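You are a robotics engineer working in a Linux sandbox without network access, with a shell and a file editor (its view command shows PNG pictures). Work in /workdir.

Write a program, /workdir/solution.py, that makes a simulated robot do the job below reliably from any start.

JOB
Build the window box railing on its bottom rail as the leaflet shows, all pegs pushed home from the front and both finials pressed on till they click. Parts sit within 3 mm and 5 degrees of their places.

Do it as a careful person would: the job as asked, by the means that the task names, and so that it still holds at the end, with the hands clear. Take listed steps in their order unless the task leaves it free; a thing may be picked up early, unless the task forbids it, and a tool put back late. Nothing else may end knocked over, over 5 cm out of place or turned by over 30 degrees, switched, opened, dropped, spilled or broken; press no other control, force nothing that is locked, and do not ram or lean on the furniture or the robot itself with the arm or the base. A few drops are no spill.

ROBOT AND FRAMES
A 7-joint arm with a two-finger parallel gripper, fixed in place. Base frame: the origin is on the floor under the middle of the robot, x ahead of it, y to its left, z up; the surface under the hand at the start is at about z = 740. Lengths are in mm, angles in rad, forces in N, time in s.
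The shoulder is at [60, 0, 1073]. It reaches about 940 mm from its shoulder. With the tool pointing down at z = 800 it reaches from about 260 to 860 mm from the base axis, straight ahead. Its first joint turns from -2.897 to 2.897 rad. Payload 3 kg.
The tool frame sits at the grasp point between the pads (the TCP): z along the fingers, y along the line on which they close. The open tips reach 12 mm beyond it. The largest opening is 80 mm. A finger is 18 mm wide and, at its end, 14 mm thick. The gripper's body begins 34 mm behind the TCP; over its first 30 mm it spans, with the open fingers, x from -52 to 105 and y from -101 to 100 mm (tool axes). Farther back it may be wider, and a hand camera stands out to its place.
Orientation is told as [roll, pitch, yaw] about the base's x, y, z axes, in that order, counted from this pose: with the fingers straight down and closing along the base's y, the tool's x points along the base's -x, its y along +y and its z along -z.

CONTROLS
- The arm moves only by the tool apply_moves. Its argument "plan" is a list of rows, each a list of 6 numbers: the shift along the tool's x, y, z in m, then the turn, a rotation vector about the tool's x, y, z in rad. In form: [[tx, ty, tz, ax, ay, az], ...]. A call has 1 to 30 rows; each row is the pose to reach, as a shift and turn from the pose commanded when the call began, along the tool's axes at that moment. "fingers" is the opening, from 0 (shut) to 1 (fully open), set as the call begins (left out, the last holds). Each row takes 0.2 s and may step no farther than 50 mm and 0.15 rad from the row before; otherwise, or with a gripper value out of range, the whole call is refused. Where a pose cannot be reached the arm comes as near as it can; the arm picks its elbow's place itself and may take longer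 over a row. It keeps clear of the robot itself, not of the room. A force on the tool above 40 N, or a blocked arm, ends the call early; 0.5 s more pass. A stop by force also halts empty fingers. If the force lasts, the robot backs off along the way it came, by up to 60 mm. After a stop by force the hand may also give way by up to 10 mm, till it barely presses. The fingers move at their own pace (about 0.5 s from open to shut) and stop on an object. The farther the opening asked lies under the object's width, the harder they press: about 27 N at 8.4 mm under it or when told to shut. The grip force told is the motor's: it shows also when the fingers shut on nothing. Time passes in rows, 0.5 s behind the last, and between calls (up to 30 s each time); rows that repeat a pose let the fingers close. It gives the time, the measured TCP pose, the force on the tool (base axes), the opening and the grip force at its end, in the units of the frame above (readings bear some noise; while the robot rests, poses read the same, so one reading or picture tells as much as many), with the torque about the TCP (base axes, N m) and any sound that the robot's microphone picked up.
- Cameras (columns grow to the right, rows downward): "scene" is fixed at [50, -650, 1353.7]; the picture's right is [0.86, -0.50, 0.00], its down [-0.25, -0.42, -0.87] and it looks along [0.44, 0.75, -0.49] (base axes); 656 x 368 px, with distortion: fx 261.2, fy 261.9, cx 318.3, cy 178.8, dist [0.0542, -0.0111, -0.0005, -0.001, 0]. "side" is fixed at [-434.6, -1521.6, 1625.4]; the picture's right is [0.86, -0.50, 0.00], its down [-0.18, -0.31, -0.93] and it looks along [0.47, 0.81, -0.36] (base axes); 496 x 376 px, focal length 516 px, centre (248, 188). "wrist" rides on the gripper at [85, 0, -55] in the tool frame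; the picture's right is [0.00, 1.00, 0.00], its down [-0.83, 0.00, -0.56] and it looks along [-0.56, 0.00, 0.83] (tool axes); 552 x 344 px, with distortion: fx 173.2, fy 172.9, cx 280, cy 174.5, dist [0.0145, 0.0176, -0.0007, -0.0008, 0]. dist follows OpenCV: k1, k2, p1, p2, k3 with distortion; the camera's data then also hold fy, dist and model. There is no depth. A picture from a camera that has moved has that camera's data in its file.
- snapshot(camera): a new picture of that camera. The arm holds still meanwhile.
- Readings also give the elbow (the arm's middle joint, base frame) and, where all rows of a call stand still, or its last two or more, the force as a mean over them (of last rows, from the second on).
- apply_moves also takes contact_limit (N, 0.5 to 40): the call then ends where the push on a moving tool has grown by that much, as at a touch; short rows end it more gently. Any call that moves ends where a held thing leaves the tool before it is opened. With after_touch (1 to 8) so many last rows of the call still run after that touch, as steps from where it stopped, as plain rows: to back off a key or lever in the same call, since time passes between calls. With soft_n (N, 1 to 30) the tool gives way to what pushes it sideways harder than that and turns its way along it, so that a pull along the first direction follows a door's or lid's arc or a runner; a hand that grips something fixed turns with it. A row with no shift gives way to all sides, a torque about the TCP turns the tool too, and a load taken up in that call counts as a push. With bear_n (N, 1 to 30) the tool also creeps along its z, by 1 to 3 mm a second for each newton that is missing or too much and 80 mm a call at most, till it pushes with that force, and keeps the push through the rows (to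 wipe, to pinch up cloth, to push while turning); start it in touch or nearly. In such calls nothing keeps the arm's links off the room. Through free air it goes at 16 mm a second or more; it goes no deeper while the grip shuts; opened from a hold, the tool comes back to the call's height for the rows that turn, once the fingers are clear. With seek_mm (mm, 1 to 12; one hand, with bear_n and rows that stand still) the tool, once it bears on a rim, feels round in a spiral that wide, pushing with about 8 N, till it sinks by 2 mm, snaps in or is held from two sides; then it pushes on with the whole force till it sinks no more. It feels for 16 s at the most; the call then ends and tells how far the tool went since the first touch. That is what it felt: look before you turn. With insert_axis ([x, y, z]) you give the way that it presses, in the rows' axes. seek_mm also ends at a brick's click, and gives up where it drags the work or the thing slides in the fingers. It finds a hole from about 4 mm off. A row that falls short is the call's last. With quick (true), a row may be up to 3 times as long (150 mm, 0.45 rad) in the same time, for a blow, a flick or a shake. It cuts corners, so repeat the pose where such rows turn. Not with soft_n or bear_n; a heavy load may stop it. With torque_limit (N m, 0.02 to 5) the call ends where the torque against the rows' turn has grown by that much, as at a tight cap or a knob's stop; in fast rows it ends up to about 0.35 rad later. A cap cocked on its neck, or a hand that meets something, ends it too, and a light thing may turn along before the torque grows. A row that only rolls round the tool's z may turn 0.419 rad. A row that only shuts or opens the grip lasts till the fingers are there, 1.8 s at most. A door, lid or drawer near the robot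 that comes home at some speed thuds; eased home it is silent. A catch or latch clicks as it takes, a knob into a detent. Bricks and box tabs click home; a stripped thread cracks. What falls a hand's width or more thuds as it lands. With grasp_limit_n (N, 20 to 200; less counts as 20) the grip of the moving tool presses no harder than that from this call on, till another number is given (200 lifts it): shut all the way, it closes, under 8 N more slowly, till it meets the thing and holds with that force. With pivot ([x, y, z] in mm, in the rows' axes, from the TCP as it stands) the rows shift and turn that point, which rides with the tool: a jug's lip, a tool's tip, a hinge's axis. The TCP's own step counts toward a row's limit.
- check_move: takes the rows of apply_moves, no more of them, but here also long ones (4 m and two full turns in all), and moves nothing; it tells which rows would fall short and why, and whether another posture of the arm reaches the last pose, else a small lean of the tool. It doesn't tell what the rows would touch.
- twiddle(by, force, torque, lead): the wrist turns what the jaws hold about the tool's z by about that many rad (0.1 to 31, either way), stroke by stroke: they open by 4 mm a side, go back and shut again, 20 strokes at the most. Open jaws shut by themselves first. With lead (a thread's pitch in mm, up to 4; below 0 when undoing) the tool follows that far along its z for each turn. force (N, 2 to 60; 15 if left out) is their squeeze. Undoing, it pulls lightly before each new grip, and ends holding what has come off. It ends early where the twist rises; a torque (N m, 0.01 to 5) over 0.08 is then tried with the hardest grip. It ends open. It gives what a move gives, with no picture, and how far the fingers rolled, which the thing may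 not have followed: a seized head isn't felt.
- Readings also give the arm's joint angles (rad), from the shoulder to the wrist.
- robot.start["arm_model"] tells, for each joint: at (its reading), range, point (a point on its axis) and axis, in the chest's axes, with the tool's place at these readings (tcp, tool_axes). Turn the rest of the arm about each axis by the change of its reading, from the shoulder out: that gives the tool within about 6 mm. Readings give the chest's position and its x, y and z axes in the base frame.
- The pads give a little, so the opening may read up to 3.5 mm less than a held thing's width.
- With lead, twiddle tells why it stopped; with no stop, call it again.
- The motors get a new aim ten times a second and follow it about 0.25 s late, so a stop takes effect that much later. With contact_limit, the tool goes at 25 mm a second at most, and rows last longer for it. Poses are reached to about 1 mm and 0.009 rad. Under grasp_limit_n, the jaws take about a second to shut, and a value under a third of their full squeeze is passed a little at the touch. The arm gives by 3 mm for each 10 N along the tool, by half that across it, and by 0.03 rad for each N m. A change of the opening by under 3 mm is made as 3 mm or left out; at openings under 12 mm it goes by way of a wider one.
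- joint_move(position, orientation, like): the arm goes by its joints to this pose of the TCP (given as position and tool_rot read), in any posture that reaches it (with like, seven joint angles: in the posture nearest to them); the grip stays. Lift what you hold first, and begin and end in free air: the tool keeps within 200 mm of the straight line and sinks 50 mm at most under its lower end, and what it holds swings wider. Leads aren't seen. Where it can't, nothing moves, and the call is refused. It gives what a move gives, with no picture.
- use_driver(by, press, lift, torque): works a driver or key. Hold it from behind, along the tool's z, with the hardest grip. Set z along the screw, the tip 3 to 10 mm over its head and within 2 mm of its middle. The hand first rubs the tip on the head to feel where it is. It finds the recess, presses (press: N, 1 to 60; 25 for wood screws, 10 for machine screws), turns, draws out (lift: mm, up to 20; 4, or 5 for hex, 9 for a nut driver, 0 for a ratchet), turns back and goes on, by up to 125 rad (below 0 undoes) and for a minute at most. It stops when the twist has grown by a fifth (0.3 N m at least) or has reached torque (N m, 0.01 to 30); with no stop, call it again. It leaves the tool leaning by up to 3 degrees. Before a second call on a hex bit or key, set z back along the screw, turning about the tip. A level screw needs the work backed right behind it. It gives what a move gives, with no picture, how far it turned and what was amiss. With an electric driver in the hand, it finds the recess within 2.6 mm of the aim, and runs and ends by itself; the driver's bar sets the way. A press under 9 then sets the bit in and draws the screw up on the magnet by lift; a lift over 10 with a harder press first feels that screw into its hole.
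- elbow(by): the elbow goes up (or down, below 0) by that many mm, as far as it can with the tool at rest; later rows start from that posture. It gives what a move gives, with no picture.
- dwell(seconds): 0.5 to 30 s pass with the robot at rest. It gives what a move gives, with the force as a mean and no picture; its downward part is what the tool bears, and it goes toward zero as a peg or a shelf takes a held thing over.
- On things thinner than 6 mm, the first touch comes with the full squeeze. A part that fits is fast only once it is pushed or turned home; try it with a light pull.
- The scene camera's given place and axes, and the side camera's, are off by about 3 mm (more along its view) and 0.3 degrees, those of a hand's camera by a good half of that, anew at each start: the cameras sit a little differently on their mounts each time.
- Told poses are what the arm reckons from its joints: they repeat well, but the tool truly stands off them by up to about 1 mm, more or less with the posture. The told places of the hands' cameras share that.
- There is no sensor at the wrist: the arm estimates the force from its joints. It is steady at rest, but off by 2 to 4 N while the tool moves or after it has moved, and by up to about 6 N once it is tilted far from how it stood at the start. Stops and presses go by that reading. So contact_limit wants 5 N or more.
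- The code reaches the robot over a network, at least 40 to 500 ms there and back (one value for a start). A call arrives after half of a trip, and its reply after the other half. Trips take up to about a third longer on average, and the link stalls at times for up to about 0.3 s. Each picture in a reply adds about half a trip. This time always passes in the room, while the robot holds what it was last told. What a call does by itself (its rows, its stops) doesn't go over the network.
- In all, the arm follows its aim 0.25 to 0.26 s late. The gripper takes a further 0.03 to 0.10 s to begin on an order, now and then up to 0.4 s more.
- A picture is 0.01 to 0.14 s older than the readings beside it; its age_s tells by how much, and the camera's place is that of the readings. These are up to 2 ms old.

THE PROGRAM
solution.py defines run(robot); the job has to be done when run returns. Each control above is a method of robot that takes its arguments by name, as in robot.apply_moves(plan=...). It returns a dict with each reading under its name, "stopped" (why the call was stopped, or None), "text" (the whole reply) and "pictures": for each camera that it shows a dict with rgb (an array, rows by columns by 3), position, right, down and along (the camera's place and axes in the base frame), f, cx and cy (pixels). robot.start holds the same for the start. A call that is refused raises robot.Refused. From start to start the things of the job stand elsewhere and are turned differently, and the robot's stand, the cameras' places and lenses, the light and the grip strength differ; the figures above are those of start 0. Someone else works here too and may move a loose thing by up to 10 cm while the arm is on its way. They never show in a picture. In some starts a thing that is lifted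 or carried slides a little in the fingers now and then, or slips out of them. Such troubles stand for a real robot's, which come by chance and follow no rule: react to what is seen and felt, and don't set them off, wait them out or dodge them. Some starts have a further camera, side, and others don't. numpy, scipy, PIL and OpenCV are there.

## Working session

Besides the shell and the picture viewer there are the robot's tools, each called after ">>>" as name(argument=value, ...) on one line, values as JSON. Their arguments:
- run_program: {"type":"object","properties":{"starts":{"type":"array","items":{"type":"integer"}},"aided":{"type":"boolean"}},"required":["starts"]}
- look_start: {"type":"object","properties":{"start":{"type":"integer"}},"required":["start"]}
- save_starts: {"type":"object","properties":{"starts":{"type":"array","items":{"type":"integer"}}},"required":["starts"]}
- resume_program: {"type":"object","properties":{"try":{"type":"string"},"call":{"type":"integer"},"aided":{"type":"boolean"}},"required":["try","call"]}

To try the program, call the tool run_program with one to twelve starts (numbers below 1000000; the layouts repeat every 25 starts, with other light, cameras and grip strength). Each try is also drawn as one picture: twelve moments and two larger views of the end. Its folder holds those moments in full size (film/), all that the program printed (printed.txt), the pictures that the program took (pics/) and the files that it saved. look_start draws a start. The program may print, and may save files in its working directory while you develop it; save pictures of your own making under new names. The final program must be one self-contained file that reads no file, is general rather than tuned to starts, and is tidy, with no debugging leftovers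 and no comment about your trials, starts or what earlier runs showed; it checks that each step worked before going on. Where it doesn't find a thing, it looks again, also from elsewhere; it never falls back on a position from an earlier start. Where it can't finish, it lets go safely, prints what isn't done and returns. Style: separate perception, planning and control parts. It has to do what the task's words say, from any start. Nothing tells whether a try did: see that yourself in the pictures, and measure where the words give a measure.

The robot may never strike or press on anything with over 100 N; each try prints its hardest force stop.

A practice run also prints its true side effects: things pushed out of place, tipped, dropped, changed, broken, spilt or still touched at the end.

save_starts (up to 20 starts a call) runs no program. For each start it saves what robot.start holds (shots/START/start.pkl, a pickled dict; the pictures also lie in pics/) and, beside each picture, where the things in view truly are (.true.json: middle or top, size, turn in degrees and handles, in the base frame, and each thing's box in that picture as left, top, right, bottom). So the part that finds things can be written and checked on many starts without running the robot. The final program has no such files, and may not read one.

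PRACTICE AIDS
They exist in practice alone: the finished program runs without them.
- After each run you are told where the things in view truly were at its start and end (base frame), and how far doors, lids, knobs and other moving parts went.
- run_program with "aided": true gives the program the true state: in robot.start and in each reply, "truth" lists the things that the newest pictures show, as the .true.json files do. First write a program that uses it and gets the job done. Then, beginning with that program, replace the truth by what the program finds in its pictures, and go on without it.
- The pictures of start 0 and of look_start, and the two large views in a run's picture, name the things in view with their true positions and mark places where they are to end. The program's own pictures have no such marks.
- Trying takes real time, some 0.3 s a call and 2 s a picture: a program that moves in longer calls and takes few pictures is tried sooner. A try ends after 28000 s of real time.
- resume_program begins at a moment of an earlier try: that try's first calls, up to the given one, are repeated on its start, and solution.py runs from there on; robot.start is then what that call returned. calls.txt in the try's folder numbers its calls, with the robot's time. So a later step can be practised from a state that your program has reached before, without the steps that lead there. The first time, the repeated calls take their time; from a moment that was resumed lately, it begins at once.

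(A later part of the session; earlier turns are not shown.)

```bash
cd /workdir; cat src/e_control.py
```

```text
# ======================================================================================
# CONTROL
# ======================================================================================

BENCH_HEIGHT = 740.0

# Viewpoints: the point looked at, and the camera's distance, elevation and azimuth in degrees.
SURVEY = (((-60, 310, 0), 400, 75, 0), ((-80, 100, 0), 400, 65, 70), ((-60, -260, 0), 380, 68, 75),
          ((170, -320, 0), 390, 70, 55), ((130, -320, 0), 380, 65, 0), ((-130, -300, 0), 350, 85, 0),
          ((110, -330, 0), 390, 72, -65), ((-90, -200, 0), 390, 65, -70), ((-60, 0, 0), 360, 78, 0))
CLOSE_SEARCH = (((-200, 330, 0), 290, 80, 20), ((120, 330, 0), 380, 72, 0), ((60, 120, 0), 370, 86, -70),
                ((60, -120, 0), 370, 86, 70), ((-80, 130, 20), 290, 55, 0), ((-80, -110, 20), 290, 55, 0),
                ((-200, -120, 0), 290, 88, 0), ((-70, -330, 0), 250, 60, 20), ((-160, -340, 0), 260, 75, -50),
                ((170, -340, 0), 280, 80, 25))
INSPECTION = (((-20, -170, 150), 270, 35, 20), ((-20, 0, 140), 300, 40, 0), ((-20, 170, 150), 270, 40, 15))

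# Where to try when a part misses a mouth, in steps across and along the line the fingers close on.
HOPS = ((0, 0), (1, 0), (-1, 0), (0, 1), (0, -1), (2, 0), (-2, 0), (1, 1), (-1, -1), (1, -1), (-1, 1), (3, 0), (-3, 0))
TOUCH = 8.0          # the push that counts as a touch, in N
EMPTY = 3.5          # the fingers hold nothing when they shut further than this
HOME = 2.0           # a part that is found farther than this from home is pressed
NEARLY_HOME = 2.8    # and one that is farther than this afterwards is not in place
STRAYED = 0.3        # how far a joint may be from where a route would have it
ROUNDS = 16          # how many moves and setbacks one seat may take


class Setback(Exception):
    """Something did not go as planned; the robot can look again and try anew."""


class Refusal(Setback):
    """The robot would not make a move."""


class Arm:
    """The robot's controls and readings, told in the bench's frame."""

    def __init__(self, robot):
        self.robot, self.reading = robot, robot.start
        self.frame, self.mount = np.eye(4), np.eye(4)
        self.aim = self.tool     # the pose that the arm was last told to hold
        self.clicks, self.traits = 0, []

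    @property
    def tool(self):
        rotation = Rotation.from_euler("xyz", self.reading["tool_rot"]).as_matrix()
        return inverse(self.frame) @ pose(rotation, self.reading["position"]) @ TOOL_DOWN

    @property
    def joints(self):
        return np.array(self.reading["joint angles"])

    @property
    def opening(self):
        return self.reading["gripper_width"]

    @property
    def slant(self):
        """The angle from the tool's z toward its x that points most nearly down."""
        return np.arctan2(-self.tool[2, 0], -self.tool[2, 2])

    @property
    def hindrance(self):
        return (self.reading["stopped"] or "it fell short").split(" (")[0]

    def reframe(self, frame):
        self.frame, self.aim = self.frame @ frame, inverse(frame) @ self.aim

    def command(self, control, **arguments):
        """Run a control; True if it ran to its end and no row fell short."""
        try:
            self.reading = control(**arguments)
        except self.robot.Refused as refusal:
            raise Refusal(f"a move was refused: {refusal}") from None
        self.clicks += any(sound in str(self.reading.get("heard")) for sound in ("snap", "click"))
        return not self.reading["stopped"] and "short by" not in self.reading["text"]

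    def slide(self, target, step, **limits):
        """Go straight to a pose in rows of a given length; True unless something stops the tool."""
        distance, angle = apart(self.aim, target)
        count = 1 + int(max(distance / step, angle / 0.12))
        for poses in np.array_split(between(self.aim, target, np.arange(1, count + 1) / count), 1 + count // 31):
            rows = to_twist(inverse(self.aim) @ poses) * np.repeat([1e-3, 1], 3)
            if not self.command(self.robot.apply_moves, plan=rows.tolist(), **limits):
                line = between(self.aim, poses[-1], np.linspace(0, 1, 400))
                distance, angle = apart(self.tool, line)
                self.aim = line[np.argmin(distance + 30 * angle)] if distance.min() < 4 else self.tool
                if "left the tool" in self.hindrance:
                    raise Setback("the part has slipped out")
                return False
            self.aim = poses[-1]
        return True

    def go(self, target, step=30.0):
        """Go straight through free air."""
        if not self.slide(target, step) or apart(self.tool, target)[0] > 12:
            raise Setback(f"the arm was stopped: {self.hindrance}")

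    def edge_in(self, target, distance=30.0):
        """Go straight to a pose, and the last of the way so warily that a touch does no harm."""
        before, length = self.aim, apart(self.aim, target)[0]
        if length > distance + 8:
            self.go(between(before, target, 1 - distance / length), 22.0)
        for _ in range(6):
            left = apart(self.tool, target)[0]
            if self.slide(target, 5.0, contact_limit=1.5 * TOUCH):
                return
            if left - apart(self.tool, target)[0] < 1:
                break
        self.go(between(self.aim, before, 0.5), 8.0)
        raise Setback("something is in the way")

    def line_up(self, target):
        """Go to a pose, and make up for it if the arm sags or has drifted."""
        self.go(target, 12.0)
        if apart(self.tool, target)[0] > 1.0:
            self.go(moved(self.aim, (target - self.tool)[:3, 3] * 0.8))

    def feel(self, target, way, force, beyond=0.0):
        """Go along a way till level with a pose, or till a push bars it; gives how far short the tool stops.

        The force is only an estimate from the joints, so only a push that lasts counts.
        """
        short = (target - self.tool)[:3, 3] @ way
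        end = moved(self.aim, (short + beyond) * way)
        for attempt in range(8):
            arrived = self.slide(end, 3.0, contact_limit=force)
            before, short = short, (target - self.tool)[:3, 3] @ way
            if arrived or short < 0.3 or (attempt and before - short < 0.8):
                break
        return short

    def swing(self, tool, joints):
        """Go by the joints to a posture."""
        told = self.frame @ tool
        orientation = Rotation.from_matrix((told @ TOOL_DOWN)[:3, :3]).as_euler("xyz")
        arrived = self.command(self.robot.joint_move, position=told[:3, 3].tolist(),
                               orientation=orientation.tolist(), like=joints.tolist())
        self.aim = tool if arrived else self.tool
        if not arrived:
            raise Setback(f"the arm was stopped: {self.hindrance}")

    def set_fingers(self, opening):
        self.command(self.robot.apply_moves, plan=[[0.0] * 6], fingers=float(np.clip(opening / WIDEST, 0, 1)))

    def view_of(self, picture):
        self.traits.append(camera_traits(picture["rgb"]))
        hand = [Body(HAND_BODY, self.tool)] + [Body(FINGER, jaw) for jaw in jaws(self.tool, self.opening)]
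        view = View(picture, hand, np.median(self.traits[:12], 0))
        view.pose = inverse(self.frame) @ view.pose @ self.mount
        return view

    def look(self):
        return self.view_of(self.robot.snapshot(camera="wrist")["pictures"]["wrist"])


class Builder:
    """Carries out the leaflet's steps, checking each one."""

    def __init__(self, robot):
        self.arm = Arm(robot)
        self.random = np.random.default_rng(1)
        self.scene = Scene(self.random)
        self.planner = None
        self.held, self.grip = None, None   # the part in the fingers, and its pose in the tool's frame
        self.width, self.slant = 0.0, 0.0   # its width there, and the tool's slant when it was last seen
        self.filled = {}          # the part that is home in each seat
        self.pressed = set()      # the seats whose parts have been pressed home
        self.disputed = []        # places where a close view did not show what the survey had found
        self.close_views = []     # such views, for the next survey

    # ---- getting about

    def move_frame(self, bench, views=()):
        """Adopt a better pose of the bench, given in the present frame."""
        self.arm.reframe(bench)
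        for view in views:
            view.reframe(bench)
        self.planner = Planner(Kinematics(self.arm.robot.start, self.arm.frame), self.scene.parts, self.random)

    def travel(self, tool, joints):
        """Take the hand, with what it holds, clear of everything to a pose in a posture near the one given."""
        arm, planner = self.arm, self.planner
        if not planner.in_line(arm.joints, tool, joints):
            for stride in (0.8, 0.8, 0.8, 0.55, 0.55, 0.4):
                goal = planner.posture(tool, joints)
                postures = planner.route(arm.joints, goal, arm.opening, self.held, self.grip, stride)
                if postures is not None and self.follow(postures):
                    break
            else:
                raise Setback("there is no free way for the arm")
        if self.held:
            arm.edge_in(tool)
        else:
            arm.go(tool, 22.0)

    def follow(self, postures):
        """Go along a route; False if the robot refuses a part of it, or takes another posture on the way."""
        frames = self.planner.arm.forward(postures)
        if apart(self.arm.tool, frames[0])[0] > 5:
            self.arm.go(frames[0])
        try:
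            for before, posture, frame in zip(postures, postures[1:], frames[1:]):
                if abs(self.arm.joints - before).max() > STRAYED:
                    return False
                self.arm.swing(frame, posture)
        except Refusal:
            return False
        return True

    # ---- looking

    def views_from(self, viewpoints):
        """Pictures from those of some viewpoints that the empty hand can get to."""
        views = []
        for spot in viewpoints:
            if vantage := self.planner.vantage(*spot, self.arm.joints):
                with suppress(Setback):
                    self.travel(vantage.tool, vantage.joints)
                    if self.arm.opening < WIDEST - 5:
                        self.arm.set_fingers(WIDEST)
                    views.append(self.arm.look())
        if not views:
            raise Setback("the camera cannot get a view")
        return views

    def find_bench(self):
        """Find the bench, calibrate the wrist camera on it and find the things on it."""
        pictures = self.arm.robot.start["pictures"]
        first, views = [self.arm.view_of(pictures["wrist"]), View(pictures["scene"])], []
        for _ in range(3):
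            self.move_frame(locate_bench(first + views[::4], BENCH_HEIGHT, self.random)[0])
            views = self.views_from(SURVEY)
            found, _ = Backdrop(views, []).best_poses(np.eye(4)[None], *bench_pattern(FIXED, 600, 12, self.random),
                                                      np.array([60, 60, 0, 0, 0, 0.12]), self.random)
            self.move_frame(found[0], views)
            bench, self.arm.mount, match = calibrate(views, FIXED)
            self.move_frame(bench)
            if match > 0.55:
                return self.take_stock(views)
            for view in views:
                view.reframe(inverse(self.arm.frame))
            self.move_frame(inverse(self.arm.frame))
            self.arm.mount = np.eye(4)
        raise Setback("the bottom rail is not found")

    def take_stock(self, views):
        """Find all the parts in some views of the whole bench, and look more closely for any that are not seen."""
        self.scene.update(views)
        if any(map(self.scene.missing, KINDS)):
            self.scene.update(views + self.views_from(CLOSE_SEARCH))
        for seat, part in list(self.filled.items()):
            if part not in self.scene.parts:
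                del self.filled[seat]

    def survey(self):
        close_views, self.close_views = self.close_views, []
        self.take_stock(self.views_from(SURVEY) + close_views)

    def check(self, part):
        """See where a part is: from where the hand stands or, failing that, from two more sides."""
        if not self.scene.confirm(part, [self.arm.look()], widely=False):
            spots = [(part.pose[:3, 3], 210, 55, azimuth) for azimuth in (-30, 30)]
            if not self.scene.confirm(part, self.views_from(spots)):
                self.scene.parts.remove(part)
                raise Setback(f"the {part.kind.name} is not where it should be")

    def recheck(self, part):
        """Look at a part just before taking it; one that a second survey found at the same place is trusted."""
        view, spot = self.arm.look(), part.pose[:3, 3]
        if self.scene.confirm(part, [view]):
            if part.kind is POST:
                self.scene.tell_ends(part, view)
        elif all(np.linalg.norm(spot - other) > 4 for other in self.disputed):
            self.disputed.append(spot)
            self.close_views = [view]
            self.scene.parts.remove(part)
            raise Setback(f"the {part.kind.name} is not where it was")

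    # ---- handling

    def pick(self, transfer):
        """Take a part up; False if it lies otherwise than was planned for."""
        arm, part, hold, planned = self.arm, transfer.part, transfer.pick, transfer.part.pose
        grasp = inverse(planned) @ hold.tool
        arm.set_fingers(self.planner.opening(hold.tool, hold.width, part))
        self.travel(hold.tool @ shift(z=-STAND_OFF), hold.joints)
        self.recheck(part)
        distance, angle = apart(planned, part.pose)
        if distance > 4 or angle > 0.1:
            return False
        tool = part.pose @ grasp
        arm.line_up(tool @ shift(z=-26))
        if arm.feel(tool, tool[:3, 2], TOUCH) > 2.5:
            self.let_go(arm.opening)
            raise Setback(f"the fingers met something at the {part.kind.name}")
        arm.set_fingers(0)
        if -4 < arm.opening - hold.width < 2:
            grasp = grasp @ from_twist(to_twist(inverse(tool) @ arm.tool) * [1, 0, 1, 0, 1, 0])
        elif transfer.seat is None and 6 < arm.opening < hold.width:
            grasp = settled_grasp(part.kind, grasp, arm.opening)
        else:
            self.let_go(max(hold.width, arm.opening) + 8)
            raise Setback(f"the fingers missed the {part.kind.name}")
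        self.held, self.grip, self.width, self.slant = part, inverse(grasp), arm.opening + PAD_GIVE, arm.slant
        arm.go(moved(arm.aim, transfer.lift), 8.0)
        return True

    def let_go(self, opening):
        """Open the fingers and draw them back."""
        self.arm.set_fingers(opening)
        self.held = None
        self.arm.go(self.arm.aim @ shift(z=-STAND_OFF), 10.0)

    def check_grip(self):
        """See whether the held part has slid in the fingers, and if so raise it again; True if it has not."""
        arm, part, narrowing = self.arm, self.held, self.width - PAD_GIVE - self.arm.opening
        if abs(narrowing) > 3:
            self.width = arm.opening + PAD_GIVE
            raise Setback(f"the {part.kind.name} has slipped")
        slants = np.linspace(arm.slant, self.slant, 1 + int(abs(arm.slant - self.slant) / 0.25))
        part.pose = believed = arm.tool @ self.grip
        self.scene.in_hand(part, arm.tool, arm.look(), slants, suspect=narrowing > 0.45)
        self.grip, self.slant = inverse(arm.tool) @ part.pose, arm.slant
        if part.pose is not believed:
            print(f"The {part.kind.name} has slid in the fingers; allowing for it.")
            arm.go(moved(arm.aim, max((believed - part.pose)[2, 3], 0.0) * Z), 8.0)
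        return part.pose is believed

    def bring(self, seat, joints):
        """Carry the held part to the mouth of a seat; gives the pose that the part is to be let go at."""
        for _ in range(3):
            put = self.planner.put(self.held, self.grip, self.width, seat, joints)
            if put is None:
                break
            goal, joints = put.tool @ self.grip, put.joints
            self.travel(moved(put.tool, seat.travel), put.joints)
            if not seat.depth or self.check_grip():
                return goal
        raise Setback(f"the {self.held.kind.name} cannot be put in with this grip")

    def insert(self, seat, goal):
        """Feel for a seat's mouth with the held part and push it in; gives how far short of the goal it stops."""
        arm, stroke, beyond = self.arm, seat.depth - seat.short, 0.0 if seat.short else 3.0
        across, back = unit(cross(arm.tool[:3, 1], seat.way)), seat.travel
        for hop in seat.catch * np.array(HOPS[:seat.tries]) @ [across, cross(seat.way, across)]:
            tool = moved(goal, hop) @ inverse(self.grip)
            arm.line_up(moved(tool, back))
            short = arm.feel(tool, seat.way, TOUCH, beyond)
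            if 1.5 < short < stroke - 2.5:
                short = arm.feel(tool, seat.way, seat.force, beyond)
            if short < max(5.0, 0.5 * stroke):
                return max(short, 0.0)
            back = -(max(short, stroke) + 6) * seat.way
            arm.go(moved(arm.aim, back + short * seat.way), 8.0)
        raise Setback(f"the {self.held.kind.name} does not go in")

    def put(self, seat, joints):
        """Put the held part in a seat or on the bench, and see that it stays."""
        arm, part = self.arm, self.held
        goal, clicks = self.bring(seat, joints), arm.clicks
        if seat.depth:
            part.pose = moved(goal, -self.insert(seat, goal) * seat.way)
        else:
            arm.feel(goal @ inverse(self.grip), seat.way, TOUCH, 25.0)
            part.pose = moved(arm.tool @ self.grip, (goal - arm.tool @ self.grip)[2, 3] * Z)
        self.pressed.discard(seat)
        if seat.clicks and arm.clicks > clicks:
            self.pressed.add(seat)
        self.let_go(self.planner.opening(arm.tool, self.width, part))
        self.check(part)

    def set_down(self):
        """Put the held part on a free spot."""
        plan = self.planner.set_down(self.held, self.grip, self.width, self.arm.joints)
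        if plan is None:
            raise Setback(f"there is no place for the {self.held.kind.name}")
        try:
            self.put(plan[0], plan[1].joints)
        except Setback:
            self.planner.shunned.append(plan[1].tool)
            raise

    def transfer(self, transfer):
        """Take a part to its next place; a grasp that leads to a setback is shunned from then on."""
        hold = transfer.pick
        try:
            if self.pick(transfer):
                hold = transfer.put or hold
                self.check_grip()
                if transfer.seat:
                    self.put(transfer.seat, hold.joints)
                else:
                    self.set_down()
        except Setback:
            self.planner.shunned.append(hold.tool)
            raise

    def drag(self, drag):
        """Push a part over the bench with the shut fingertips, or bear on it and draw it."""
        arm, part, tool = self.arm, drag.part, drag.touch.tool
        self.planner.shunned.append(tool)
        arm.set_fingers(0)
        self.travel(tool @ shift(z=-STAND_OFF), drag.touch.joints)
        arm.line_up(tool @ shift(z=-26))
        if arm.feel(tool, tool[:3, 2], TOUCH, 3.0 * drag.bearing) < 5:
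            arm.slide(moved(arm.aim, -1.5 * drag.bearing * Z), 3.0)
            arm.slide(moved(arm.aim, drag.stroke), 4.0, contact_limit=20.0)
            part.pose = moved(part.pose, (arm.tool - tool)[:3, 3] * [1, 1, 0])
        arm.go(arm.aim @ shift(z=-25), 8.0)
        views = self.views_from(SURVEY)
        self.scene.parts.remove(part)
        self.take_stock(views)

    def press(self, part, seat, forces):
        """Press a part with the shut fingertips, ever harder, till it clicks or is home and yields no more."""
        arm, gap = self.arm, max(seat.misfit(part)[0], 0.0)
        home = Seat(moved(seat.pose, (part.pose - seat.pose)[:3, 3] + gap * seat.way), seat.way, hover=8.0)
        hold = self.planner.press(part, home, gap, arm.joints)
        if hold is None:
            raise Setback(f"the {part.kind.name} cannot be pressed")
        start, clicks = moved(hold.tool, -(gap + home.hover) * seat.way), arm.clicks
        arm.set_fingers(0)
        self.travel(start @ shift(z=-20), hold.joints)
        arm.line_up(start)
        short = gap + home.hover
        end = moved(arm.aim, (short + 20) * seat.way)
        for force in forces:
            arm.slide(end, 2.0, contact_limit=force)
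            before, short = short, (hold.tool - arm.tool)[:3, 3] @ seat.way
            if (arm.clicks > clicks) if seat.clicks else (before - short < 2.2 and short < 2.5):
                break
        part.pose = moved(part.pose, (gap - max(short, 0.0)) * seat.way)
        if arm.clicks > clicks or not seat.clicks:
            self.pressed.add(seat)
        arm.go(start, 8.0)
        arm.go(start @ shift(z=-STAND_OFF), 15.0)
        arm.set_fingers(40)
        self.check(part)

    def free_hand(self):
        """Set down whatever the fingers still hold; True if they are empty then."""
        for _ in range(5):
            with suppress(Setback):
                if self.held:
                    self.arm.set_fingers(0)
                if self.held and self.arm.opening < EMPTY:
                    self.scene.parts.remove(self.held)
                    self.held = None
                if self.held:
                    self.set_down()
        return not self.held

    # ---- the job

    def advance(self, kind, seat, round_number):
        """Do the next thing toward filling a seat."""
        part = next((part for part in self.scene.parts if part.kind is kind and seat.holds(part)), None)
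        if part is None:
            move = self.planner.next_move(kind, seat, round_number < ROUNDS / 2)
            if move is None:
                raise Setback(f"no {kind.name} can be brought in")
            return self.drag(move) if isinstance(move, Drag) else self.transfer(move)
        if seat.presses and seat not in self.pressed:
            return self.press(part, seat, seat.presses)
        if seat.misfit(part)[0] > HOME:
            self.press(part, seat, seat.presses or (15, 25))
        if seat.misfit(part)[0] < NEARLY_HOME:
            part.built, self.filled[seat] = True, part

    def inspect(self):
        """Look over what has been built, and open the seats again whose parts are not home."""
        views = self.views_from(INSPECTION)
        for seat, part in list(self.filled.items()):
            if self.scene.doubts(part, views) or (self.scene.confirm(part, views, doubt=1.0)
                                                  and seat.misfit(part)[0] > NEARLY_HOME):
                part.built = False
                del self.filled[seat]

    def open_seats(self):
        return [(name, kind, seat) for name, kind, seats in STEPS for seat in seats if seat not in self.filled]

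    def build(self):
        self.find_bench()
        rounds = Counter()
        while self.open_seats():
            name, kind, seat = self.open_seats()[0]
            rounds[seat] += 1
            if rounds[seat] > ROUNDS:
                raise Setback(f"a {kind.name} could not be put in its place")
            try:
                self.advance(kind, seat, rounds[seat])
                if not self.open_seats():
                    self.inspect()
            except Setback as setback:
                print(f"At the {name}, {setback}; trying anew.")
                holding = self.held
                if not self.free_hand():
                    raise
                if holding not in self.scene.parts:
                    self.survey()

    def leave(self):
        """Let go safely, take the hand clear, and tell what is not done."""
        with suppress(Setback):
            if not self.free_hand():
                self.arm.feel(moved(self.arm.aim, -self.arm.aim[2, 3] * Z), -Z, TOUCH)
                self.let_go(self.width + 10)
            if self.planner:
                self.views_from(SURVEY[-1:])
        undone = Counter(name for name, _, _ in self.open_seats())
        print("Not done:", ", ".join(f"{name} ({count} not in place)" for name, count in undone.items()))


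def run(robot):
    builder = Builder(robot)
    try:
        builder.build()
    except Exception as trouble:
        print(f"Giving up: {trouble}.")
        builder.leave()
    else:
        print("The railing is built.")
```

```bash
cd /workdir; cat src/d_planning.py
```

```text
# ======================================================================================
# PLANNING
# ======================================================================================

STRETCHED = 0.52    # the elbow's angle at which the arm reaches no farther


class Kinematics:
    """The arm's forward and inverse kinematics, for whole stacks of postures at once."""

    def __init__(self, start, frame=np.eye(4)):
        model = start["arm_model"]
        chest = inverse(frame) @ pose(np.array(start["chest axes"]).T, start["chest position"])
        self.zero = np.array(model["at"])
        self.low, self.high = np.array(model["range"]).T
        self.low[3] = STRETCHED
        self.points = place(chest, model["point"])
        self.axes = unit(np.array(model["axis"]) @ chest[:3, :3].T)
        tool_axes = Rotation.from_matrix(np.array(model["tool_axes"]).T).as_matrix()
        self.tool = chest @ pose(tool_axes, model["tcp"])
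        self.skews = np.array([cross(np.eye(3), axis) for axis in self.axes])
        self.mast, self.foot = MAST.at(chest), FOOT.at(chest)

    def chain(self, joints):
        """The tool's poses, and a point on each joint's axis with that axis."""
        angles = (np.atleast_2d(joints) - self.zero)[..., None, None]
        turns = np.eye(3) + np.sin(angles) * self.skews + (1 - np.cos(angles)) * (self.skews @ self.skews)
        frames = pose(turns, self.points - (turns @ self.points[..., None])[..., 0])
        for k in range(1, 7):
            frames[:, k] = frames[:, k - 1] @ frames[:, k]
        points = (frames[..., :3, :3] @ self.points[..., None])[..., 0] + frames[..., :3, 3]
        axes = (frames[..., :3, :3] @ self.axes[..., None])[..., 0]
        return frames[:, 6] @ self.tool, points, axes

    def forward(self, joints):
        tools = self.chain(joints)[0]
        return tools if np.ndim(joints) > 1 else tools[0]

    def room(self, joints):
        """How far the joint nearest to the end of its range is from it."""
        return np.minimum(joints - self.low, self.high - joints).min(-1)

    def solve(self, targets, seeds, rounds=30, ease=0.0):
        """Postures near the seeds that reach the targets, and which of them do."""
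        joints = np.array(np.broadcast_to(seeds, (len(targets), 7)), float)
        for count in range(rounds + 1):
            tools, points, axes = self.chain(joints)
            spin = Rotation.from_matrix(targets[:, :3, :3] @ tools[:, :3, :3].transpose(0, 2, 1))
            error = np.c_[(targets[:, :3, 3] - tools[:, :3, 3]) / 400, spin.as_rotvec()]
            if count == rounds:
                return joints, np.linalg.norm(error, axis=1) < 2e-3
            columns = np.concatenate([cross(axes, tools[:, None, :3, 3] - points) / 400, axes], 2)
            push = np.maximum(0.5 - (joints - self.low), 0) - np.maximum(0.5 - (self.high - joints), 0)
            push *= ease * (count < rounds - 5)
            error -= (columns * push[..., None]).sum(1)
            free = np.clip(np.minimum(joints - self.low, self.high - joints) / 0.3, 0.02, 1)[..., None]
            gram = columns.transpose(0, 2, 1) @ (free * columns) + 5e-4 * np.eye(6)
            step = push + ((free * columns) @ np.linalg.solve(gram, error[..., None]))[..., 0]
            step /= np.maximum(1, abs(step).max(1, keepdims=True) / 0.45)
            joints = np.clip(joints + step, self.low, self.high)

    def seeds(self, targets):
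        """For each target some postures, with the elbow up, to begin solving from."""
        first = np.array([(0, 0.2, 0, 2.0, roll, 1.2, spin) for roll in (-1.4, 0, 1.4) for spin in (-2.6, -0.8, 1.0)])
        ahead, aim = self.tool[:2, 3] - self.points[0, :2], targets[:, :2, 3] - self.points[0, :2]
        bearing = self.zero[0] + np.angle((aim @ [1, 1j]) / (ahead @ [1, 1j]))
        return first + bearing[:, None, None] * np.eye(7)[0]

    def strain(self, joints):
        """How awkward postures are: near the ends of the ranges, with the elbow swung out, or folded tight."""
        near = np.maximum(0.45 - np.minimum(joints - self.low, self.high - joints), 0)
        return (8 * (near ** 2).sum(-1) + 0.25 * joints[..., 2] ** 2 + 0.06 * joints[..., 4] ** 2
                + 2 * np.maximum(-0.5 - joints[..., 1], 0) + 8 * np.maximum(joints[..., 3] - 2.72, 0))

    def clearance(self, joints, obstacles, most=15.0):
        """The least gap from the forearm and wrist to some obstacles, and from the upper arm to the mast."""
        tools, points, axes = self.chain(joints)
        shoulder, elbow, wrist, neck = points[:, 1], points[:, 3], points[:, 5], tools[:, :3, 3] - 207 * tools[:, :3, 2]
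        rods = ((shoulder, shoulder + 290 * axes[:, 2], 65.0), (elbow - 55 * axes[:, 3], elbow + 55 * axes[:, 3], 75.0),
                (elbow, wrist, 65.0), (wrist - 60 * axes[:, 5], wrist + 60 * axes[:, 5], 55.0), (wrist, neck, 50.0),
                (neck + 40 * tools[:, :3, 2], neck - 15 * tools[:, :3, 2], 50.0))
        upper, lower = (Boxes.rods(np.stack(starts, 1), np.stack(ends, 1), radii)
                        for starts, ends, radii in (zip(*rods[:2]), zip(*rods[2:])))
        return np.minimum(upper.clearance(self.mast, most), lower.clearance(obstacles, most))


@dataclass
class Holds(Table):
    """Grasps on a part at a given pose."""
    grasp: np.ndarray    # which of the kind's grasps
    tool: np.ndarray
    width: np.ndarray
    cost: np.ndarray
    joints: np.ndarray


@dataclass
class Transfer:
    """A part, a seat for it, and one grasp that serves at both ends; without a seat it is only taken up."""
    part: Part
    lift: np.ndarray     # the shift that takes the part out of where it lies
    cost: float
    pick: Holds
    put: Holds = None
    seat: Seat = None


@dataclass
class Drag:
    """A part that cannot be grasped where it lies, and how the shut fingertips get it out."""
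    part: Part
    stroke: np.ndarray
    cost: float
    touch: Holds
    bearing: bool        # whether they bear on its top; if not they push it from behind


STAND_OFF, LEAST_GAP, FINGER_PLAY = 50.0, 0.7, 4.5
RUN_UP = 4.0               # how far behind a part the fingertips come down to push it
FAR_AWAY = shift(z=-2000)
ROOMY, TIGHT = 22.0, 4.0    # the gap that a route should keep, and the least that it must


class Planner:
    """Finds grasps, postures and routes that keep the arm clear of everything it knows of."""

    def __init__(self, kinematics, parts, random):
        self.arm, self.parts, self.random = kinematics, parts, random
        self.shunned = []    # poses of the tool that have led to a setback
        self.fixed = FIXED_BOXES + kinematics.mast + kinematics.foot

    def obstacles(self, but=None):
        """The bulk of everything but one part, the bench top first."""
        if not self.parts:
            return self.fixed + UNSEEN_BOXES
        return sum((part.kind.boxes.at(part.pose) for part in self.parts if part is not but), self.fixed)

    def holds(self, grasps, symmetries, frame, travel, obstacles, among=slice(None), least=LEAST_GAP, backing=0.0):
        """The grasps on a part at a pose with which the hand can come, go, and shift by travel."""
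        numbers = np.arange(len(grasps))[among]
        tools = (frame @ symmetries[:, None] @ grasps.tool[numbers]).reshape(-1, 4, 4)
        numbers = np.tile(numbers, len(symmetries))
        holds = Holds(numbers, tools, grasps.width[numbers], np.full(len(tools), 8.0), np.zeros((len(tools), 7)))
        holds = holds[tools[:, 2, 2] < 0.2]
        for back, share in ((0, 0), (0, 1), (1, 0), (0, 0.5), (0.6, 0), (0.3, 0)):
            tools = moved(holds.tool, share * travel + (back > 0) * backing) @ shift(z=-back * STAND_OFF)
            gap = hand_clearance(tools, holds.width + FINGER_PLAY * (holds.width > 0), obstacles, 8.0)
            holds.cost = np.minimum(holds.cost, gap)
            holds = holds[gap > least]
        holds.cost = 2.5 * np.exp(-holds.cost / 2) + grasps.cost[holds.grasp] / 2 + 0.6 * (1 + holds.tool[:, 2, 2])
        for tool in self.shunned if len(holds) else ():
            distance, angle = apart(tool, holds.tool)
            holds.cost += 1.5 * ((distance < 25) & (angle < 0.3))
        return holds

    def reach(self, holds, travel, obstacles):
        """The holds that the arm can take and leave again, once for each posture that does it."""
        seeds = self.arm.seeds(holds.tool)
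        holds = holds[np.repeat(np.arange(len(holds)), seeds.shape[1])]
        if len(holds):
            holds.joints, solved = self.arm.solve(holds.tool, seeds.reshape(-1, 7), 24, ease=0.5)
            holds = holds[solved & (self.arm.room(holds.joints) > 0.1)]
        for share, back in ((0, 0), (1, 0), (0, STAND_OFF)):
            if len(holds):
                joints, solved = self.arm.solve(moved(holds.tool, share * travel) @ shift(z=-back), holds.joints, 5)
                holds.cost = holds.cost + self.arm.strain(joints) / 3
                holds = holds[solved & (self.arm.room(joints) > 0.08) & (self.arm.clearance(joints, obstacles) > 8)]
        return holds

    def way_out(self, part):
        """A shift that takes a part out of where it lies without carrying anything along, or None."""
        for seat in HOLDERS.get(part.kind, []) + SEATS[part.kind]:
            if seat.holds(part):
                return -seat.way * (seat.depth + seat.hover - max(seat.misfit(part)[0], 0))
        length = part.pose[:3, np.ptp(part.shape.vertices, axis=0).argmax()]
        lifts = 40 * unit([Z, Z + length, Z - length, Z + 4 * length, Z - 4 * length])
        return next((lift for lift in lifts if self.shifts_freely(part, lift)), None)

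    def shifts_freely(self, part, offset):
        """Whether a part can be shifted without being pushed into anything."""
        obstacles = self.obstacles(part)
        path = part.kind.boxes.at(pose(position=np.outer(np.linspace(0, 1, 13), offset)) @ part.pose)
        gaps = np.array([path.clearance(obstacles[k:k + 1], 3.0) for k in range(len(obstacles))])
        return (gaps.min(1) > np.minimum(gaps[:, 0], 0) - 1.5).all()

    def pair(self, picks, puts, travels, obstacles):
        """The cheapest pick and put that share a grasp and that the arm can reach, or None."""
        def cheapest(holds):
            costs = np.full(1 + max(picks.grasp.max(initial=0), puts.grasp.max(initial=0)), np.inf)
            np.minimum.at(costs, holds.grasp, holds.cost)
            return costs

        bound, best = cheapest(picks) + cheapest(puts), None
        order = np.argsort(bound)[:np.isfinite(bound).sum()]
        for chunk in np.split(order, [8, 24, 56, 120, 250]):
            if not len(chunk) or (best and bound[chunk[0]] + 0.7 > best[0]):
                break
            pick, put = (self.reach(few_of_each(holds[np.isin(holds.grasp, chunk)]), travel, obstacles)
                         for holds, travel in zip((picks, puts), travels))
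            cost = pick.cost[:, None] + put.cost + 0.12 * np.linalg.norm(pick.joints[:, None] - put.joints, axis=2)
            cost[pick.grasp[:, None] != put.grasp] = np.inf
            if cost.min(initial=np.inf) < (best[0] if best else np.inf):
                row, column = np.unravel_index(cost.argmin(), cost.shape)
                best = cost.min(), pick[row], put[column]
        return best

    def in_the_way(self, part, seat):
        """The loose parts that lie where a part has to pass on its way into a seat."""
        path = part.kind.boxes.at(between(seat.pose, seat.backed(seat.depth + seat.hover), np.linspace(0, 1, 5)))
        return [other for other in self.loose_near([seat.pose], 300)
                if other is not part and path.clearance(other.kind.boxes.at(other.pose), 3.0).min() < 1.5]

    def seat_holds(self, part, seat, obstacles, among=slice(None)):
        """The holds on a part as it is let go in a seat; none if something lies in its way."""
        kind, among = part.kind, slice(0) if seat.depth and self.in_the_way(part, seat) else among
        return self.holds(kind.grasps, kind.symmetries, seat.backed(seat.short), seat.travel, obstacles, among)

    def picks(self, part, grasps=None):
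        """The holds on a part where it lies, and the shift that lifts it out."""
        lift = self.way_out(part)
        among = slice(0) if lift is None else slice(None)
        return self.holds(grasps or part.kind.grasps, part.kind.symmetries, part.pose, Z if lift is None else lift,
                          self.obstacles(part), among), lift

    def direct(self, part, seats):
        """The best way to bring a part with a single grasp to the first of some seats that allows one, or None."""
        (picks, lift), obstacles = self.picks(part), self.obstacles(part)
        for seat in seats if len(picks) else ():
            puts = self.seat_holds(part, seat, obstacles, np.unique(picks.grasp))
            if best := self.pair(picks, puts, (lift, seat.travel), obstacles):
                return Transfer(part, lift, *best, seat)
        return None

    def stations(self, part, count=150, lasting=False, as_it_is=False):
        """Free places to set a part down in, the roomiest and nearest first; lasting ones are out of the way."""
        kind, obstacles = part.kind, self.obstacles(part)[1:]
        rests = np.array([pose(part.pose[:3, :3])] if as_it_is else kind.rests[:2 if kind is POST else 1])
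        poses = random_yaws(self.random, 4000) @ rests[self.random.integers(len(rests), size=4000)]
        poses[:, :2, 3] = self.random.uniform(BENCH_LOW, (BENCH_HIGH[0], 450), (len(poses), 2))
        poses[:, 2, 3] = -(poses[:, 2, :3] @ kind.shape.vertices.T).min(1)
        gap = self.room(part, poses, obstacles + WORKROOM if lasting else obstacles, 60.0)
        cost = np.linalg.norm(poses[:, :2, 3] - part.pose[:2, 3], axis=1) / 8 - gap
        free = [Seat(poses[k], hover=35.0) for k in np.argsort(cost) if gap[k] > 18][:count]
        others = [other for other in self.parts if other is not part]
        holders = [seat for seat in HOLDERS.get(kind, [])
                   if all(np.linalg.norm((other.pose - seat.pose)[:2, 3]) > 25 for other in others)
                   and (apart(seat.pose, part.pose)[0] > 6 or seat.misfit(part)[2] > 3 * DEG)]
        return free[:count // 2] + holders + free[count // 2:] if kind is POST else holders + free

    def by_station(self, part, seats):
        """The first half of a way to one of some seats on which the part is set down and taken anew."""
        (picks, lift), obstacles, found = self.picks(part), self.obstacles(part), []
        ends = [self.seat_holds(part, seat, obstacles) for seat in seats]
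        onward = np.unique(np.concatenate([puts.grasp for puts in ends]))
        for station in self.stations(part) if len(picks) and len(onward) else ():
            puts = self.seat_holds(part, station, obstacles, np.unique(picks.grasp))
            again = self.seat_holds(part, station, obstacles, onward) if len(puts) else puts
            first = len(again) and self.pair(picks, puts, (lift, station.travel), obstacles)
< truncated lines 259-322 >
...p.min([hand_clearance(grasps.tool @ shift(z=-back), 0.0, part.kind.boxes.at(part.pose))
                           for back in (0, 20)], 0) < RUN_UP
            grasps.tool[near, :3, 3] -= 3 * way
            if not near.any():
                break
        travel = stroke + RUN_UP * way
        return self.holds(grasps, np.eye(4)[None], np.eye(4), travel, obstacles, least=1.5), travel

    def from_above(self, part, stroke, obstacles):
        """Ways to set the fingertips on top of a part, and the shift that then draws it by a stroke."""
        grasps = touches_from_above(top_spots(part))
        return self.holds(grasps, np.eye(4)[None], np.eye(4), stroke, obstacles, least=2.0), stroke

    def room(self, part, poses, obstacles, most):
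        """How much room a part would have at some poses, from obstacles and from the bench's edge."""
        corners = part.shape.bounds.vertices @ poses[:, :2, :3].transpose(0, 2, 1) + poses[:, None, :2, 3]
        rim = np.minimum(corners - BENCH_LOW, BENCH_HIGH - corners).min((1, 2))
        return np.minimum(part.kind.boxes.at(poses).clearance(obstacles, most), rim + 5)

    def pick_cost(self, part):
        """The cost of the best hold on a part where it lies; infinite where there is none."""
        return getattr(self.take_up(part), "cost", np.inf)

    def seat_cost(self, part, seat):
        """The cost of the best hold on a part in a seat, with the press that follows; infinite where there is none."""
        obstacles = self.obstacles(part)
        holds = [self.best_hold(self.seat_holds(part, seat, obstacles), seat.travel, obstacles)]
        holds += [self.press(part, seat, seat.short)] if seat.presses else []
        return sum(hold.cost if hold else np.inf for hold in holds)

    def clearing(self, part, seat, worth):
        """A way to set aside a loose part that makes another dearer to take or to put in its seat, or None."""
        for frame, cost in ((seat.pose, lambda: self.seat_cost(part, seat)), (part.pose, lambda: self.pick_cost(part))):
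            before = cost()
            for other in self.loose_near([frame], 140) if before > worth else ():
                with self.imagining({} if other is part else {other: FAR_AWAY}):
                    gain = min(before, 99) - cost()
                if gain > worth and (transfer := self.aside(other)):
                    return transfer
        return None

    def in_good_time(self, part, seat):
        """A way to set aside a loose part that would be hard to take once another is in its seat, or None."""
        def cost(other, gone, built):
            with self.imagining(dict.fromkeys(gone, FAR_AWAY) | ({part: seat.pose} if built else {})):
                return self.pick_cost(other)

        near = self.loose_near([seat.pose], 140 + np.ptp(part.shape.vertices[:, 1]) / 2)
        for other in (other for other in near if other is not part):
            rest = [loose for loose in self.loose_near([other.pose], np.inf) if loose is not other]
            fellows = [loose for loose in rest if loose.kind is part.kind]
            harder = (cost(other, rest, True) >= max(3, cost(other, rest, False) + 1.5)
                      or cost(other, fellows, True) > max(3, cost(other, fellows, False) + 1.5))
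            if harder and (transfer := self.aside(other)):
                return transfer
        return None

    def next_move(self, kind, seat, with_foresight=True):
        """What to move next so that a part of a kind gets to a seat: a Transfer, a Drag or None."""
        def cheapest(way):
            return min(filter(None, map(way, loose)), key=lambda transfer: transfer.cost, default=None)

        loose = [part for part in self.parts if part.kind is kind and not part.built]
        best = cheapest(lambda part: self.direct(part, [seat]))
        if best and with_foresight:
            return self.clearing(best.part, seat, 2.5) or self.in_good_time(best.part, seat) or best
        return (best
                or cheapest(lambda part: next(filter(None, map(self.aside, self.in_the_way(part, seat))), None))
                or cheapest(lambda part: self.clearing(part, seat, 20.0))
                or cheapest(lambda part: self.by_station(part, [seat]))
                or cheapest(lambda part: self.clearing(part, seat, 0.2))
                or cheapest(self.aside))

    def best_hold(self, holds, travel, obstacles, joints=None):
        """The cheapest of some holds, for an arm that may come from a given posture, or None."""
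        for batch in np.split(np.argsort(holds.cost), [30, 100]):
            if len(found := self.reach(holds[batch[::1 + len(batch) // 200]], travel, obstacles)):
                way = 0 if joints is None else np.linalg.norm(found.joints - joints, axis=1)
                return found[np.argmin(found.cost + 0.15 * way)]
        return None

    def put(self, part, grip, width, seat, joints):
        """How to bring a part to a seat with the grip that the hand has on it, or None."""
        grasp, obstacles = Grasps(inverse(grip)[None], np.array([width]), np.zeros(1)), self.obstacles(part)
        holds = self.holds(grasp, part.kind.symmetries, seat.backed(seat.short), seat.travel, obstacles, least=-1.0)
        return self.best_hold(holds, seat.travel, obstacles, joints)

    def set_down(self, part, grip, width, joints):
        """A free place for the part in the hand, where it can be taken again, and how to bring it there; or None."""
        for lasting, as_it_is in ((True, False), (False, False), (False, True)):
            for station in self.stations(part, 60, lasting, as_it_is):
                if not station.depth and (put := self.put(part, grip, width, station, joints)):
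                    with self.imagining({part: station.pose}):
                        if as_it_is or self.take_up(part):
                            return station, put
        return None

    def press(self, part, seat, distance, joints=None):
        """How to press a part home over a distance with the shut fingertips, or None."""
        obstacles, symmetries = self.obstacles(part), part.kind.symmetries[::-(-len(part.kind.symmetries) // 18)]
        travel = -(distance + seat.hover) * seat.way
        holds = self.holds(part.kind.presses, symmetries, seat.pose, travel, obstacles, backing=travel)
        return self.best_hold(holds, travel, obstacles, joints)

    def vantage(self, target, distance, elevation, azimuth, joints):
        """A posture from which the wrist camera looks at a point about as asked, or None."""
        changes = np.array(list(itertools.product((0, 40, 80), (0, -10, 10, -20), (0, -15, 15, -35, 35))))
        tools = np.array([viewpoint(target, *(change + (distance, elevation, azimuth))) for change in changes])
        blank = np.zeros(len(tools), int)
        holds = Holds(blank, tools, blank, abs(changes) @ (0.012, 0.04, 0.03), np.zeros((len(tools), 7)))
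        obstacles = self.obstacles()
        holds = holds[hand_clearance(tools, WIDEST, obstacles, 25.0) > 20]
        return self.best_hold(holds, np.zeros(3), obstacles, joints)

    def opening(self, tool, width, part):
        """How wide to open round a part: wide enough to be sure of it, as far as there is room."""
        openings = width + np.arange(14, FINGER_PLAY - 0.1, -0.5)
        frames, obstacles = between(tool, tool @ shift(z=-30), np.linspace(0, 1, 4)), self.obstacles(part)
        gaps = np.array([min(FINGER_BOXES.at(jaw).clearance(obstacles[1:]).min() for jaw in jaws(frames, opening))
                         for opening in openings])
        return openings[np.argmax(np.minimum(gaps, (openings - width) / 3))]

    def posture(self, tool, near):
        return self.arm.solve(tool[None], near, 10)[0][0]

    def in_line(self, start, tool, joints):
        """Whether a pose is so near that the arm can go straight to it, in the posture that it has."""
        distance, angle = apart(self.arm.forward(start), tool)
        return distance < 14 and angle < 0.12 and abs(self.posture(tool, joints) - start).max() < 0.5

    def route(self, start, goal, opening, held=None, grip=None, stride=0.8):
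        """A way between two postures: straight out, by the joints through some postures, and straight in.

        Gives those postures, none farther than stride from the one before, or None. The empty hand
        keeps well above the bench; a part is carried low, and over the open bench if it can be.
        """
        obstacles = self.obstacles(held)

        def gaps(frames, most):
            gap = hand_clearance(frames, opening, obstacles, most)
            return np.minimum(gap, held.kind.boxes.at(frames @ grip).clearance(obstacles, most)) if held else gap

        def tightness(postures):
            gap = gaps(self.arm.forward(postures), ROOMY) * (self.arm.clearance(postures, obstacles) > 8)
            return np.where(gap > TIGHT, 6 * ((ROOMY - gap) / (ROOMY - TIGHT)) ** 2, np.inf)

        def risk(spots):
            off = np.linalg.norm(spots[:, :2] - np.clip(spots[:, :2], *OPEN_BENCH), axis=1)
            return 1 + (spots[:, 2] / 100 + off / 50 if held else np.maximum(220 - spots[:, 2], 0) / 50)

        def further_costs(first, second):
            paths = np.linspace(nodes[first - 1], nodes[second - 1], 16, axis=1)
            return tightness(paths.reshape(-1, 7)).reshape(len(paths), -1).max(1)

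        (outs, out_costs), (ins, in_costs) = (self.exits(end, gaps, risk, obstacles) for end in (start, goal))
        nodes = np.concatenate([outs, self.waypoints(start, goal), ins])
        spots, tight = self.arm.forward(nodes)[:, :3, 3], tightness(nodes)
        risks, turns = risk(spots), abs(nodes[:, None] - nodes).max(2)
        lengths = np.linalg.norm(spots[:, None] - spots, axis=2) / 500 + turns / 3 + 0.15
        costs = lengths * np.add.outer(risks, risks) / 2 + np.add.outer(tight, tight) / 4
        costs = np.pad(np.where(turns < stride, costs, np.inf), 1, constant_values=np.inf)
        costs[0, 1:1 + len(outs)], costs[-1 - len(ins):-1, -1] = out_costs, in_costs
        way = cheapest_way(np.minimum(costs, costs.T), further_costs)
        return None if way is None else nodes[way - 1]

    def exits(self, joints, gaps, risk, obstacles):
        """A posture and those on the straight ways out of it, as far as each is free, with their costs."""
        tool, found = self.arm.forward(joints), [(joints, 0.01)]
        back, outward = -tool[:3, 2], unit((tool[:3, 3] - self.arm.points[0]) * [1, 1, 0])
        for way in unit([Z, 2 * Z + back, Z + back, Z - X, Z + X, 0.3 * Z + back, 0.6 * Z + outward]):
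            frames = pose(position=np.outer(np.arange(0, 400, 8.0), way)) @ tool
            postures, solved = self.arm.solve(frames, joints, 14)
            gap, arm_gap = gaps(frames, 15.0), self.arm.clearance(postures, obstacles)
            free = np.cumprod(solved & (self.arm.room(postures) > min(0.05, self.arm.room(joints) - 0.01))
                              & (gap > min(gap[0], 3.0) - 0.7) & (arm_gap > min(arm_gap[0], 8.0) - 8))
            costs = np.cumsum(risk(frames[:, :3, 3]) / 60 + np.exp(-gap.clip(0) / 3))
            found += list(zip(postures, costs))[3:free.sum():4 if way[2] == 1 else 6]
        return map(np.array, zip(*found))

    def waypoints(self, start, goal):
        """Postures scattered round the way between two: some by their joints, most by the tool's place."""
        count = 160 + int(50 * abs(goal - start).max())
        share = self.random.uniform(-0.08, 1.08, (count, 1)).clip(0, 1)
        postures, ends = start + share * (goal - start), self.arm.forward([start, goal])[:, :3, 3]
        frames = self.arm.forward(postures)
        righting = cross(frames[:, :3, 2], -Z) * self.random.uniform(-1, 1, (count, 1)).clip(0)
        spots = ends[0] + share * (ends[1] - ends[0]) + self.random.normal((-40, 0, 0), (70, 35, 0), (count, 3))
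        spots[:, 2] = self.random.triangular(60, ends[:, 2].mean().clip(100, 400), 480, count)
        placed, _ = self.arm.solve(pose((turn(righting) @ frames)[:, :3, :3], spots), postures, 12)
        raised = postures[::2] + self.random.normal((0, -0.3, 0, -0.15, 0, 0, 0), 0.18, postures[::2].shape)
        postures = np.concatenate([placed, raised])
        return postures[self.arm.room(postures) > 0.06]


def cheapest_way(costs, further_costs):
    """The nodes on the cheapest way from the first to the last in a graph, without those two, or None.

    The edges between the inner nodes have further costs, which are worked out only where they matter.
    """
    unknown = np.pad(np.ones(np.subtract(costs.shape, 2), bool), 1)
    for _ in range(40):
        (out, back), before = dijkstra(costs, indices=[0, len(costs) - 1], return_predecessors=True)
        through = np.where(unknown, out[:, None] + costs + back, np.inf).ravel()
        if through.min() > out[-1] + 1e-6 or np.isinf(out[-1]):
            break
        first, second = np.unravel_index(np.argsort(through)[:min(60, np.isfinite(through).sum())], costs.shape)
        costs[first, second] = costs[second, first] = costs[first, second] + further_costs(first, second)
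        unknown[first, second] = unknown[second, first] = False
    out, before = dijkstra(np.where(unknown, np.inf, costs), indices=0, return_predecessors=True)
    way = [before[-1]]
    while way[0] > 0:
        way.insert(0, before[way[0]])
    return np.array(way[1:]) if np.isfinite(out[-1]) else None


def top_spots(part):
    """Points on top of a part that a fingertip could bear on, the highest and most central first."""
    length = part.shape.bounds.vertices.max(0) * np.eye(3)[np.ptp(part.shape.vertices, axis=0).argmax()]
    middles = place(part.pose, np.outer([0, -0.35, 0.35, -0.7, 0.7], length))
    spots = np.array([middle + (300 - cast([part], middle + 300 * Z, -Z[None])[0][0]) * Z for middle in middles])
    return spots[spots[:, 2] > spots[:, 2].max() - 2.5]


def few_of_each(holds, count=5):
    """The cheapest few holds for each grasp."""
    holds = holds[np.lexsort((holds.cost, holds.grasp))]
    return holds[np.arange(len(holds)) - np.searchsorted(holds.grasp, holds.grasp) < count]


def settled_grasp(kind, grasp, opening):
    """The grasp that a rough one has become, told by the opening that the fingers have stopped at."""
    fitting = kind.grasps.tool[abs(kind.grasps.width - PAD_GIVE - opening) < 2.2]
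    if not len(fitting):
        return grasp
    tools = (kind.symmetries[:, None] @ fitting).reshape(-1, 4, 4)
    distance, angle = apart(grasp, tools)
    return tools[np.argmin(distance + 40 * angle)]


def viewpoint(target, distance, elevation, azimuth):
    """The tool's pose from which the wrist camera looks at a point; at azimuth 0 it looks to the back."""
    tilt = turn(azimuth * DEG * Z) @ turn((elevation - 56) * DEG * Y) @ TOOL_DOWN
    camera = tilt @ CAMERA
    return moved(tilt, np.array(target) - camera[:3, 3] - distance * camera[:3, 2])
```

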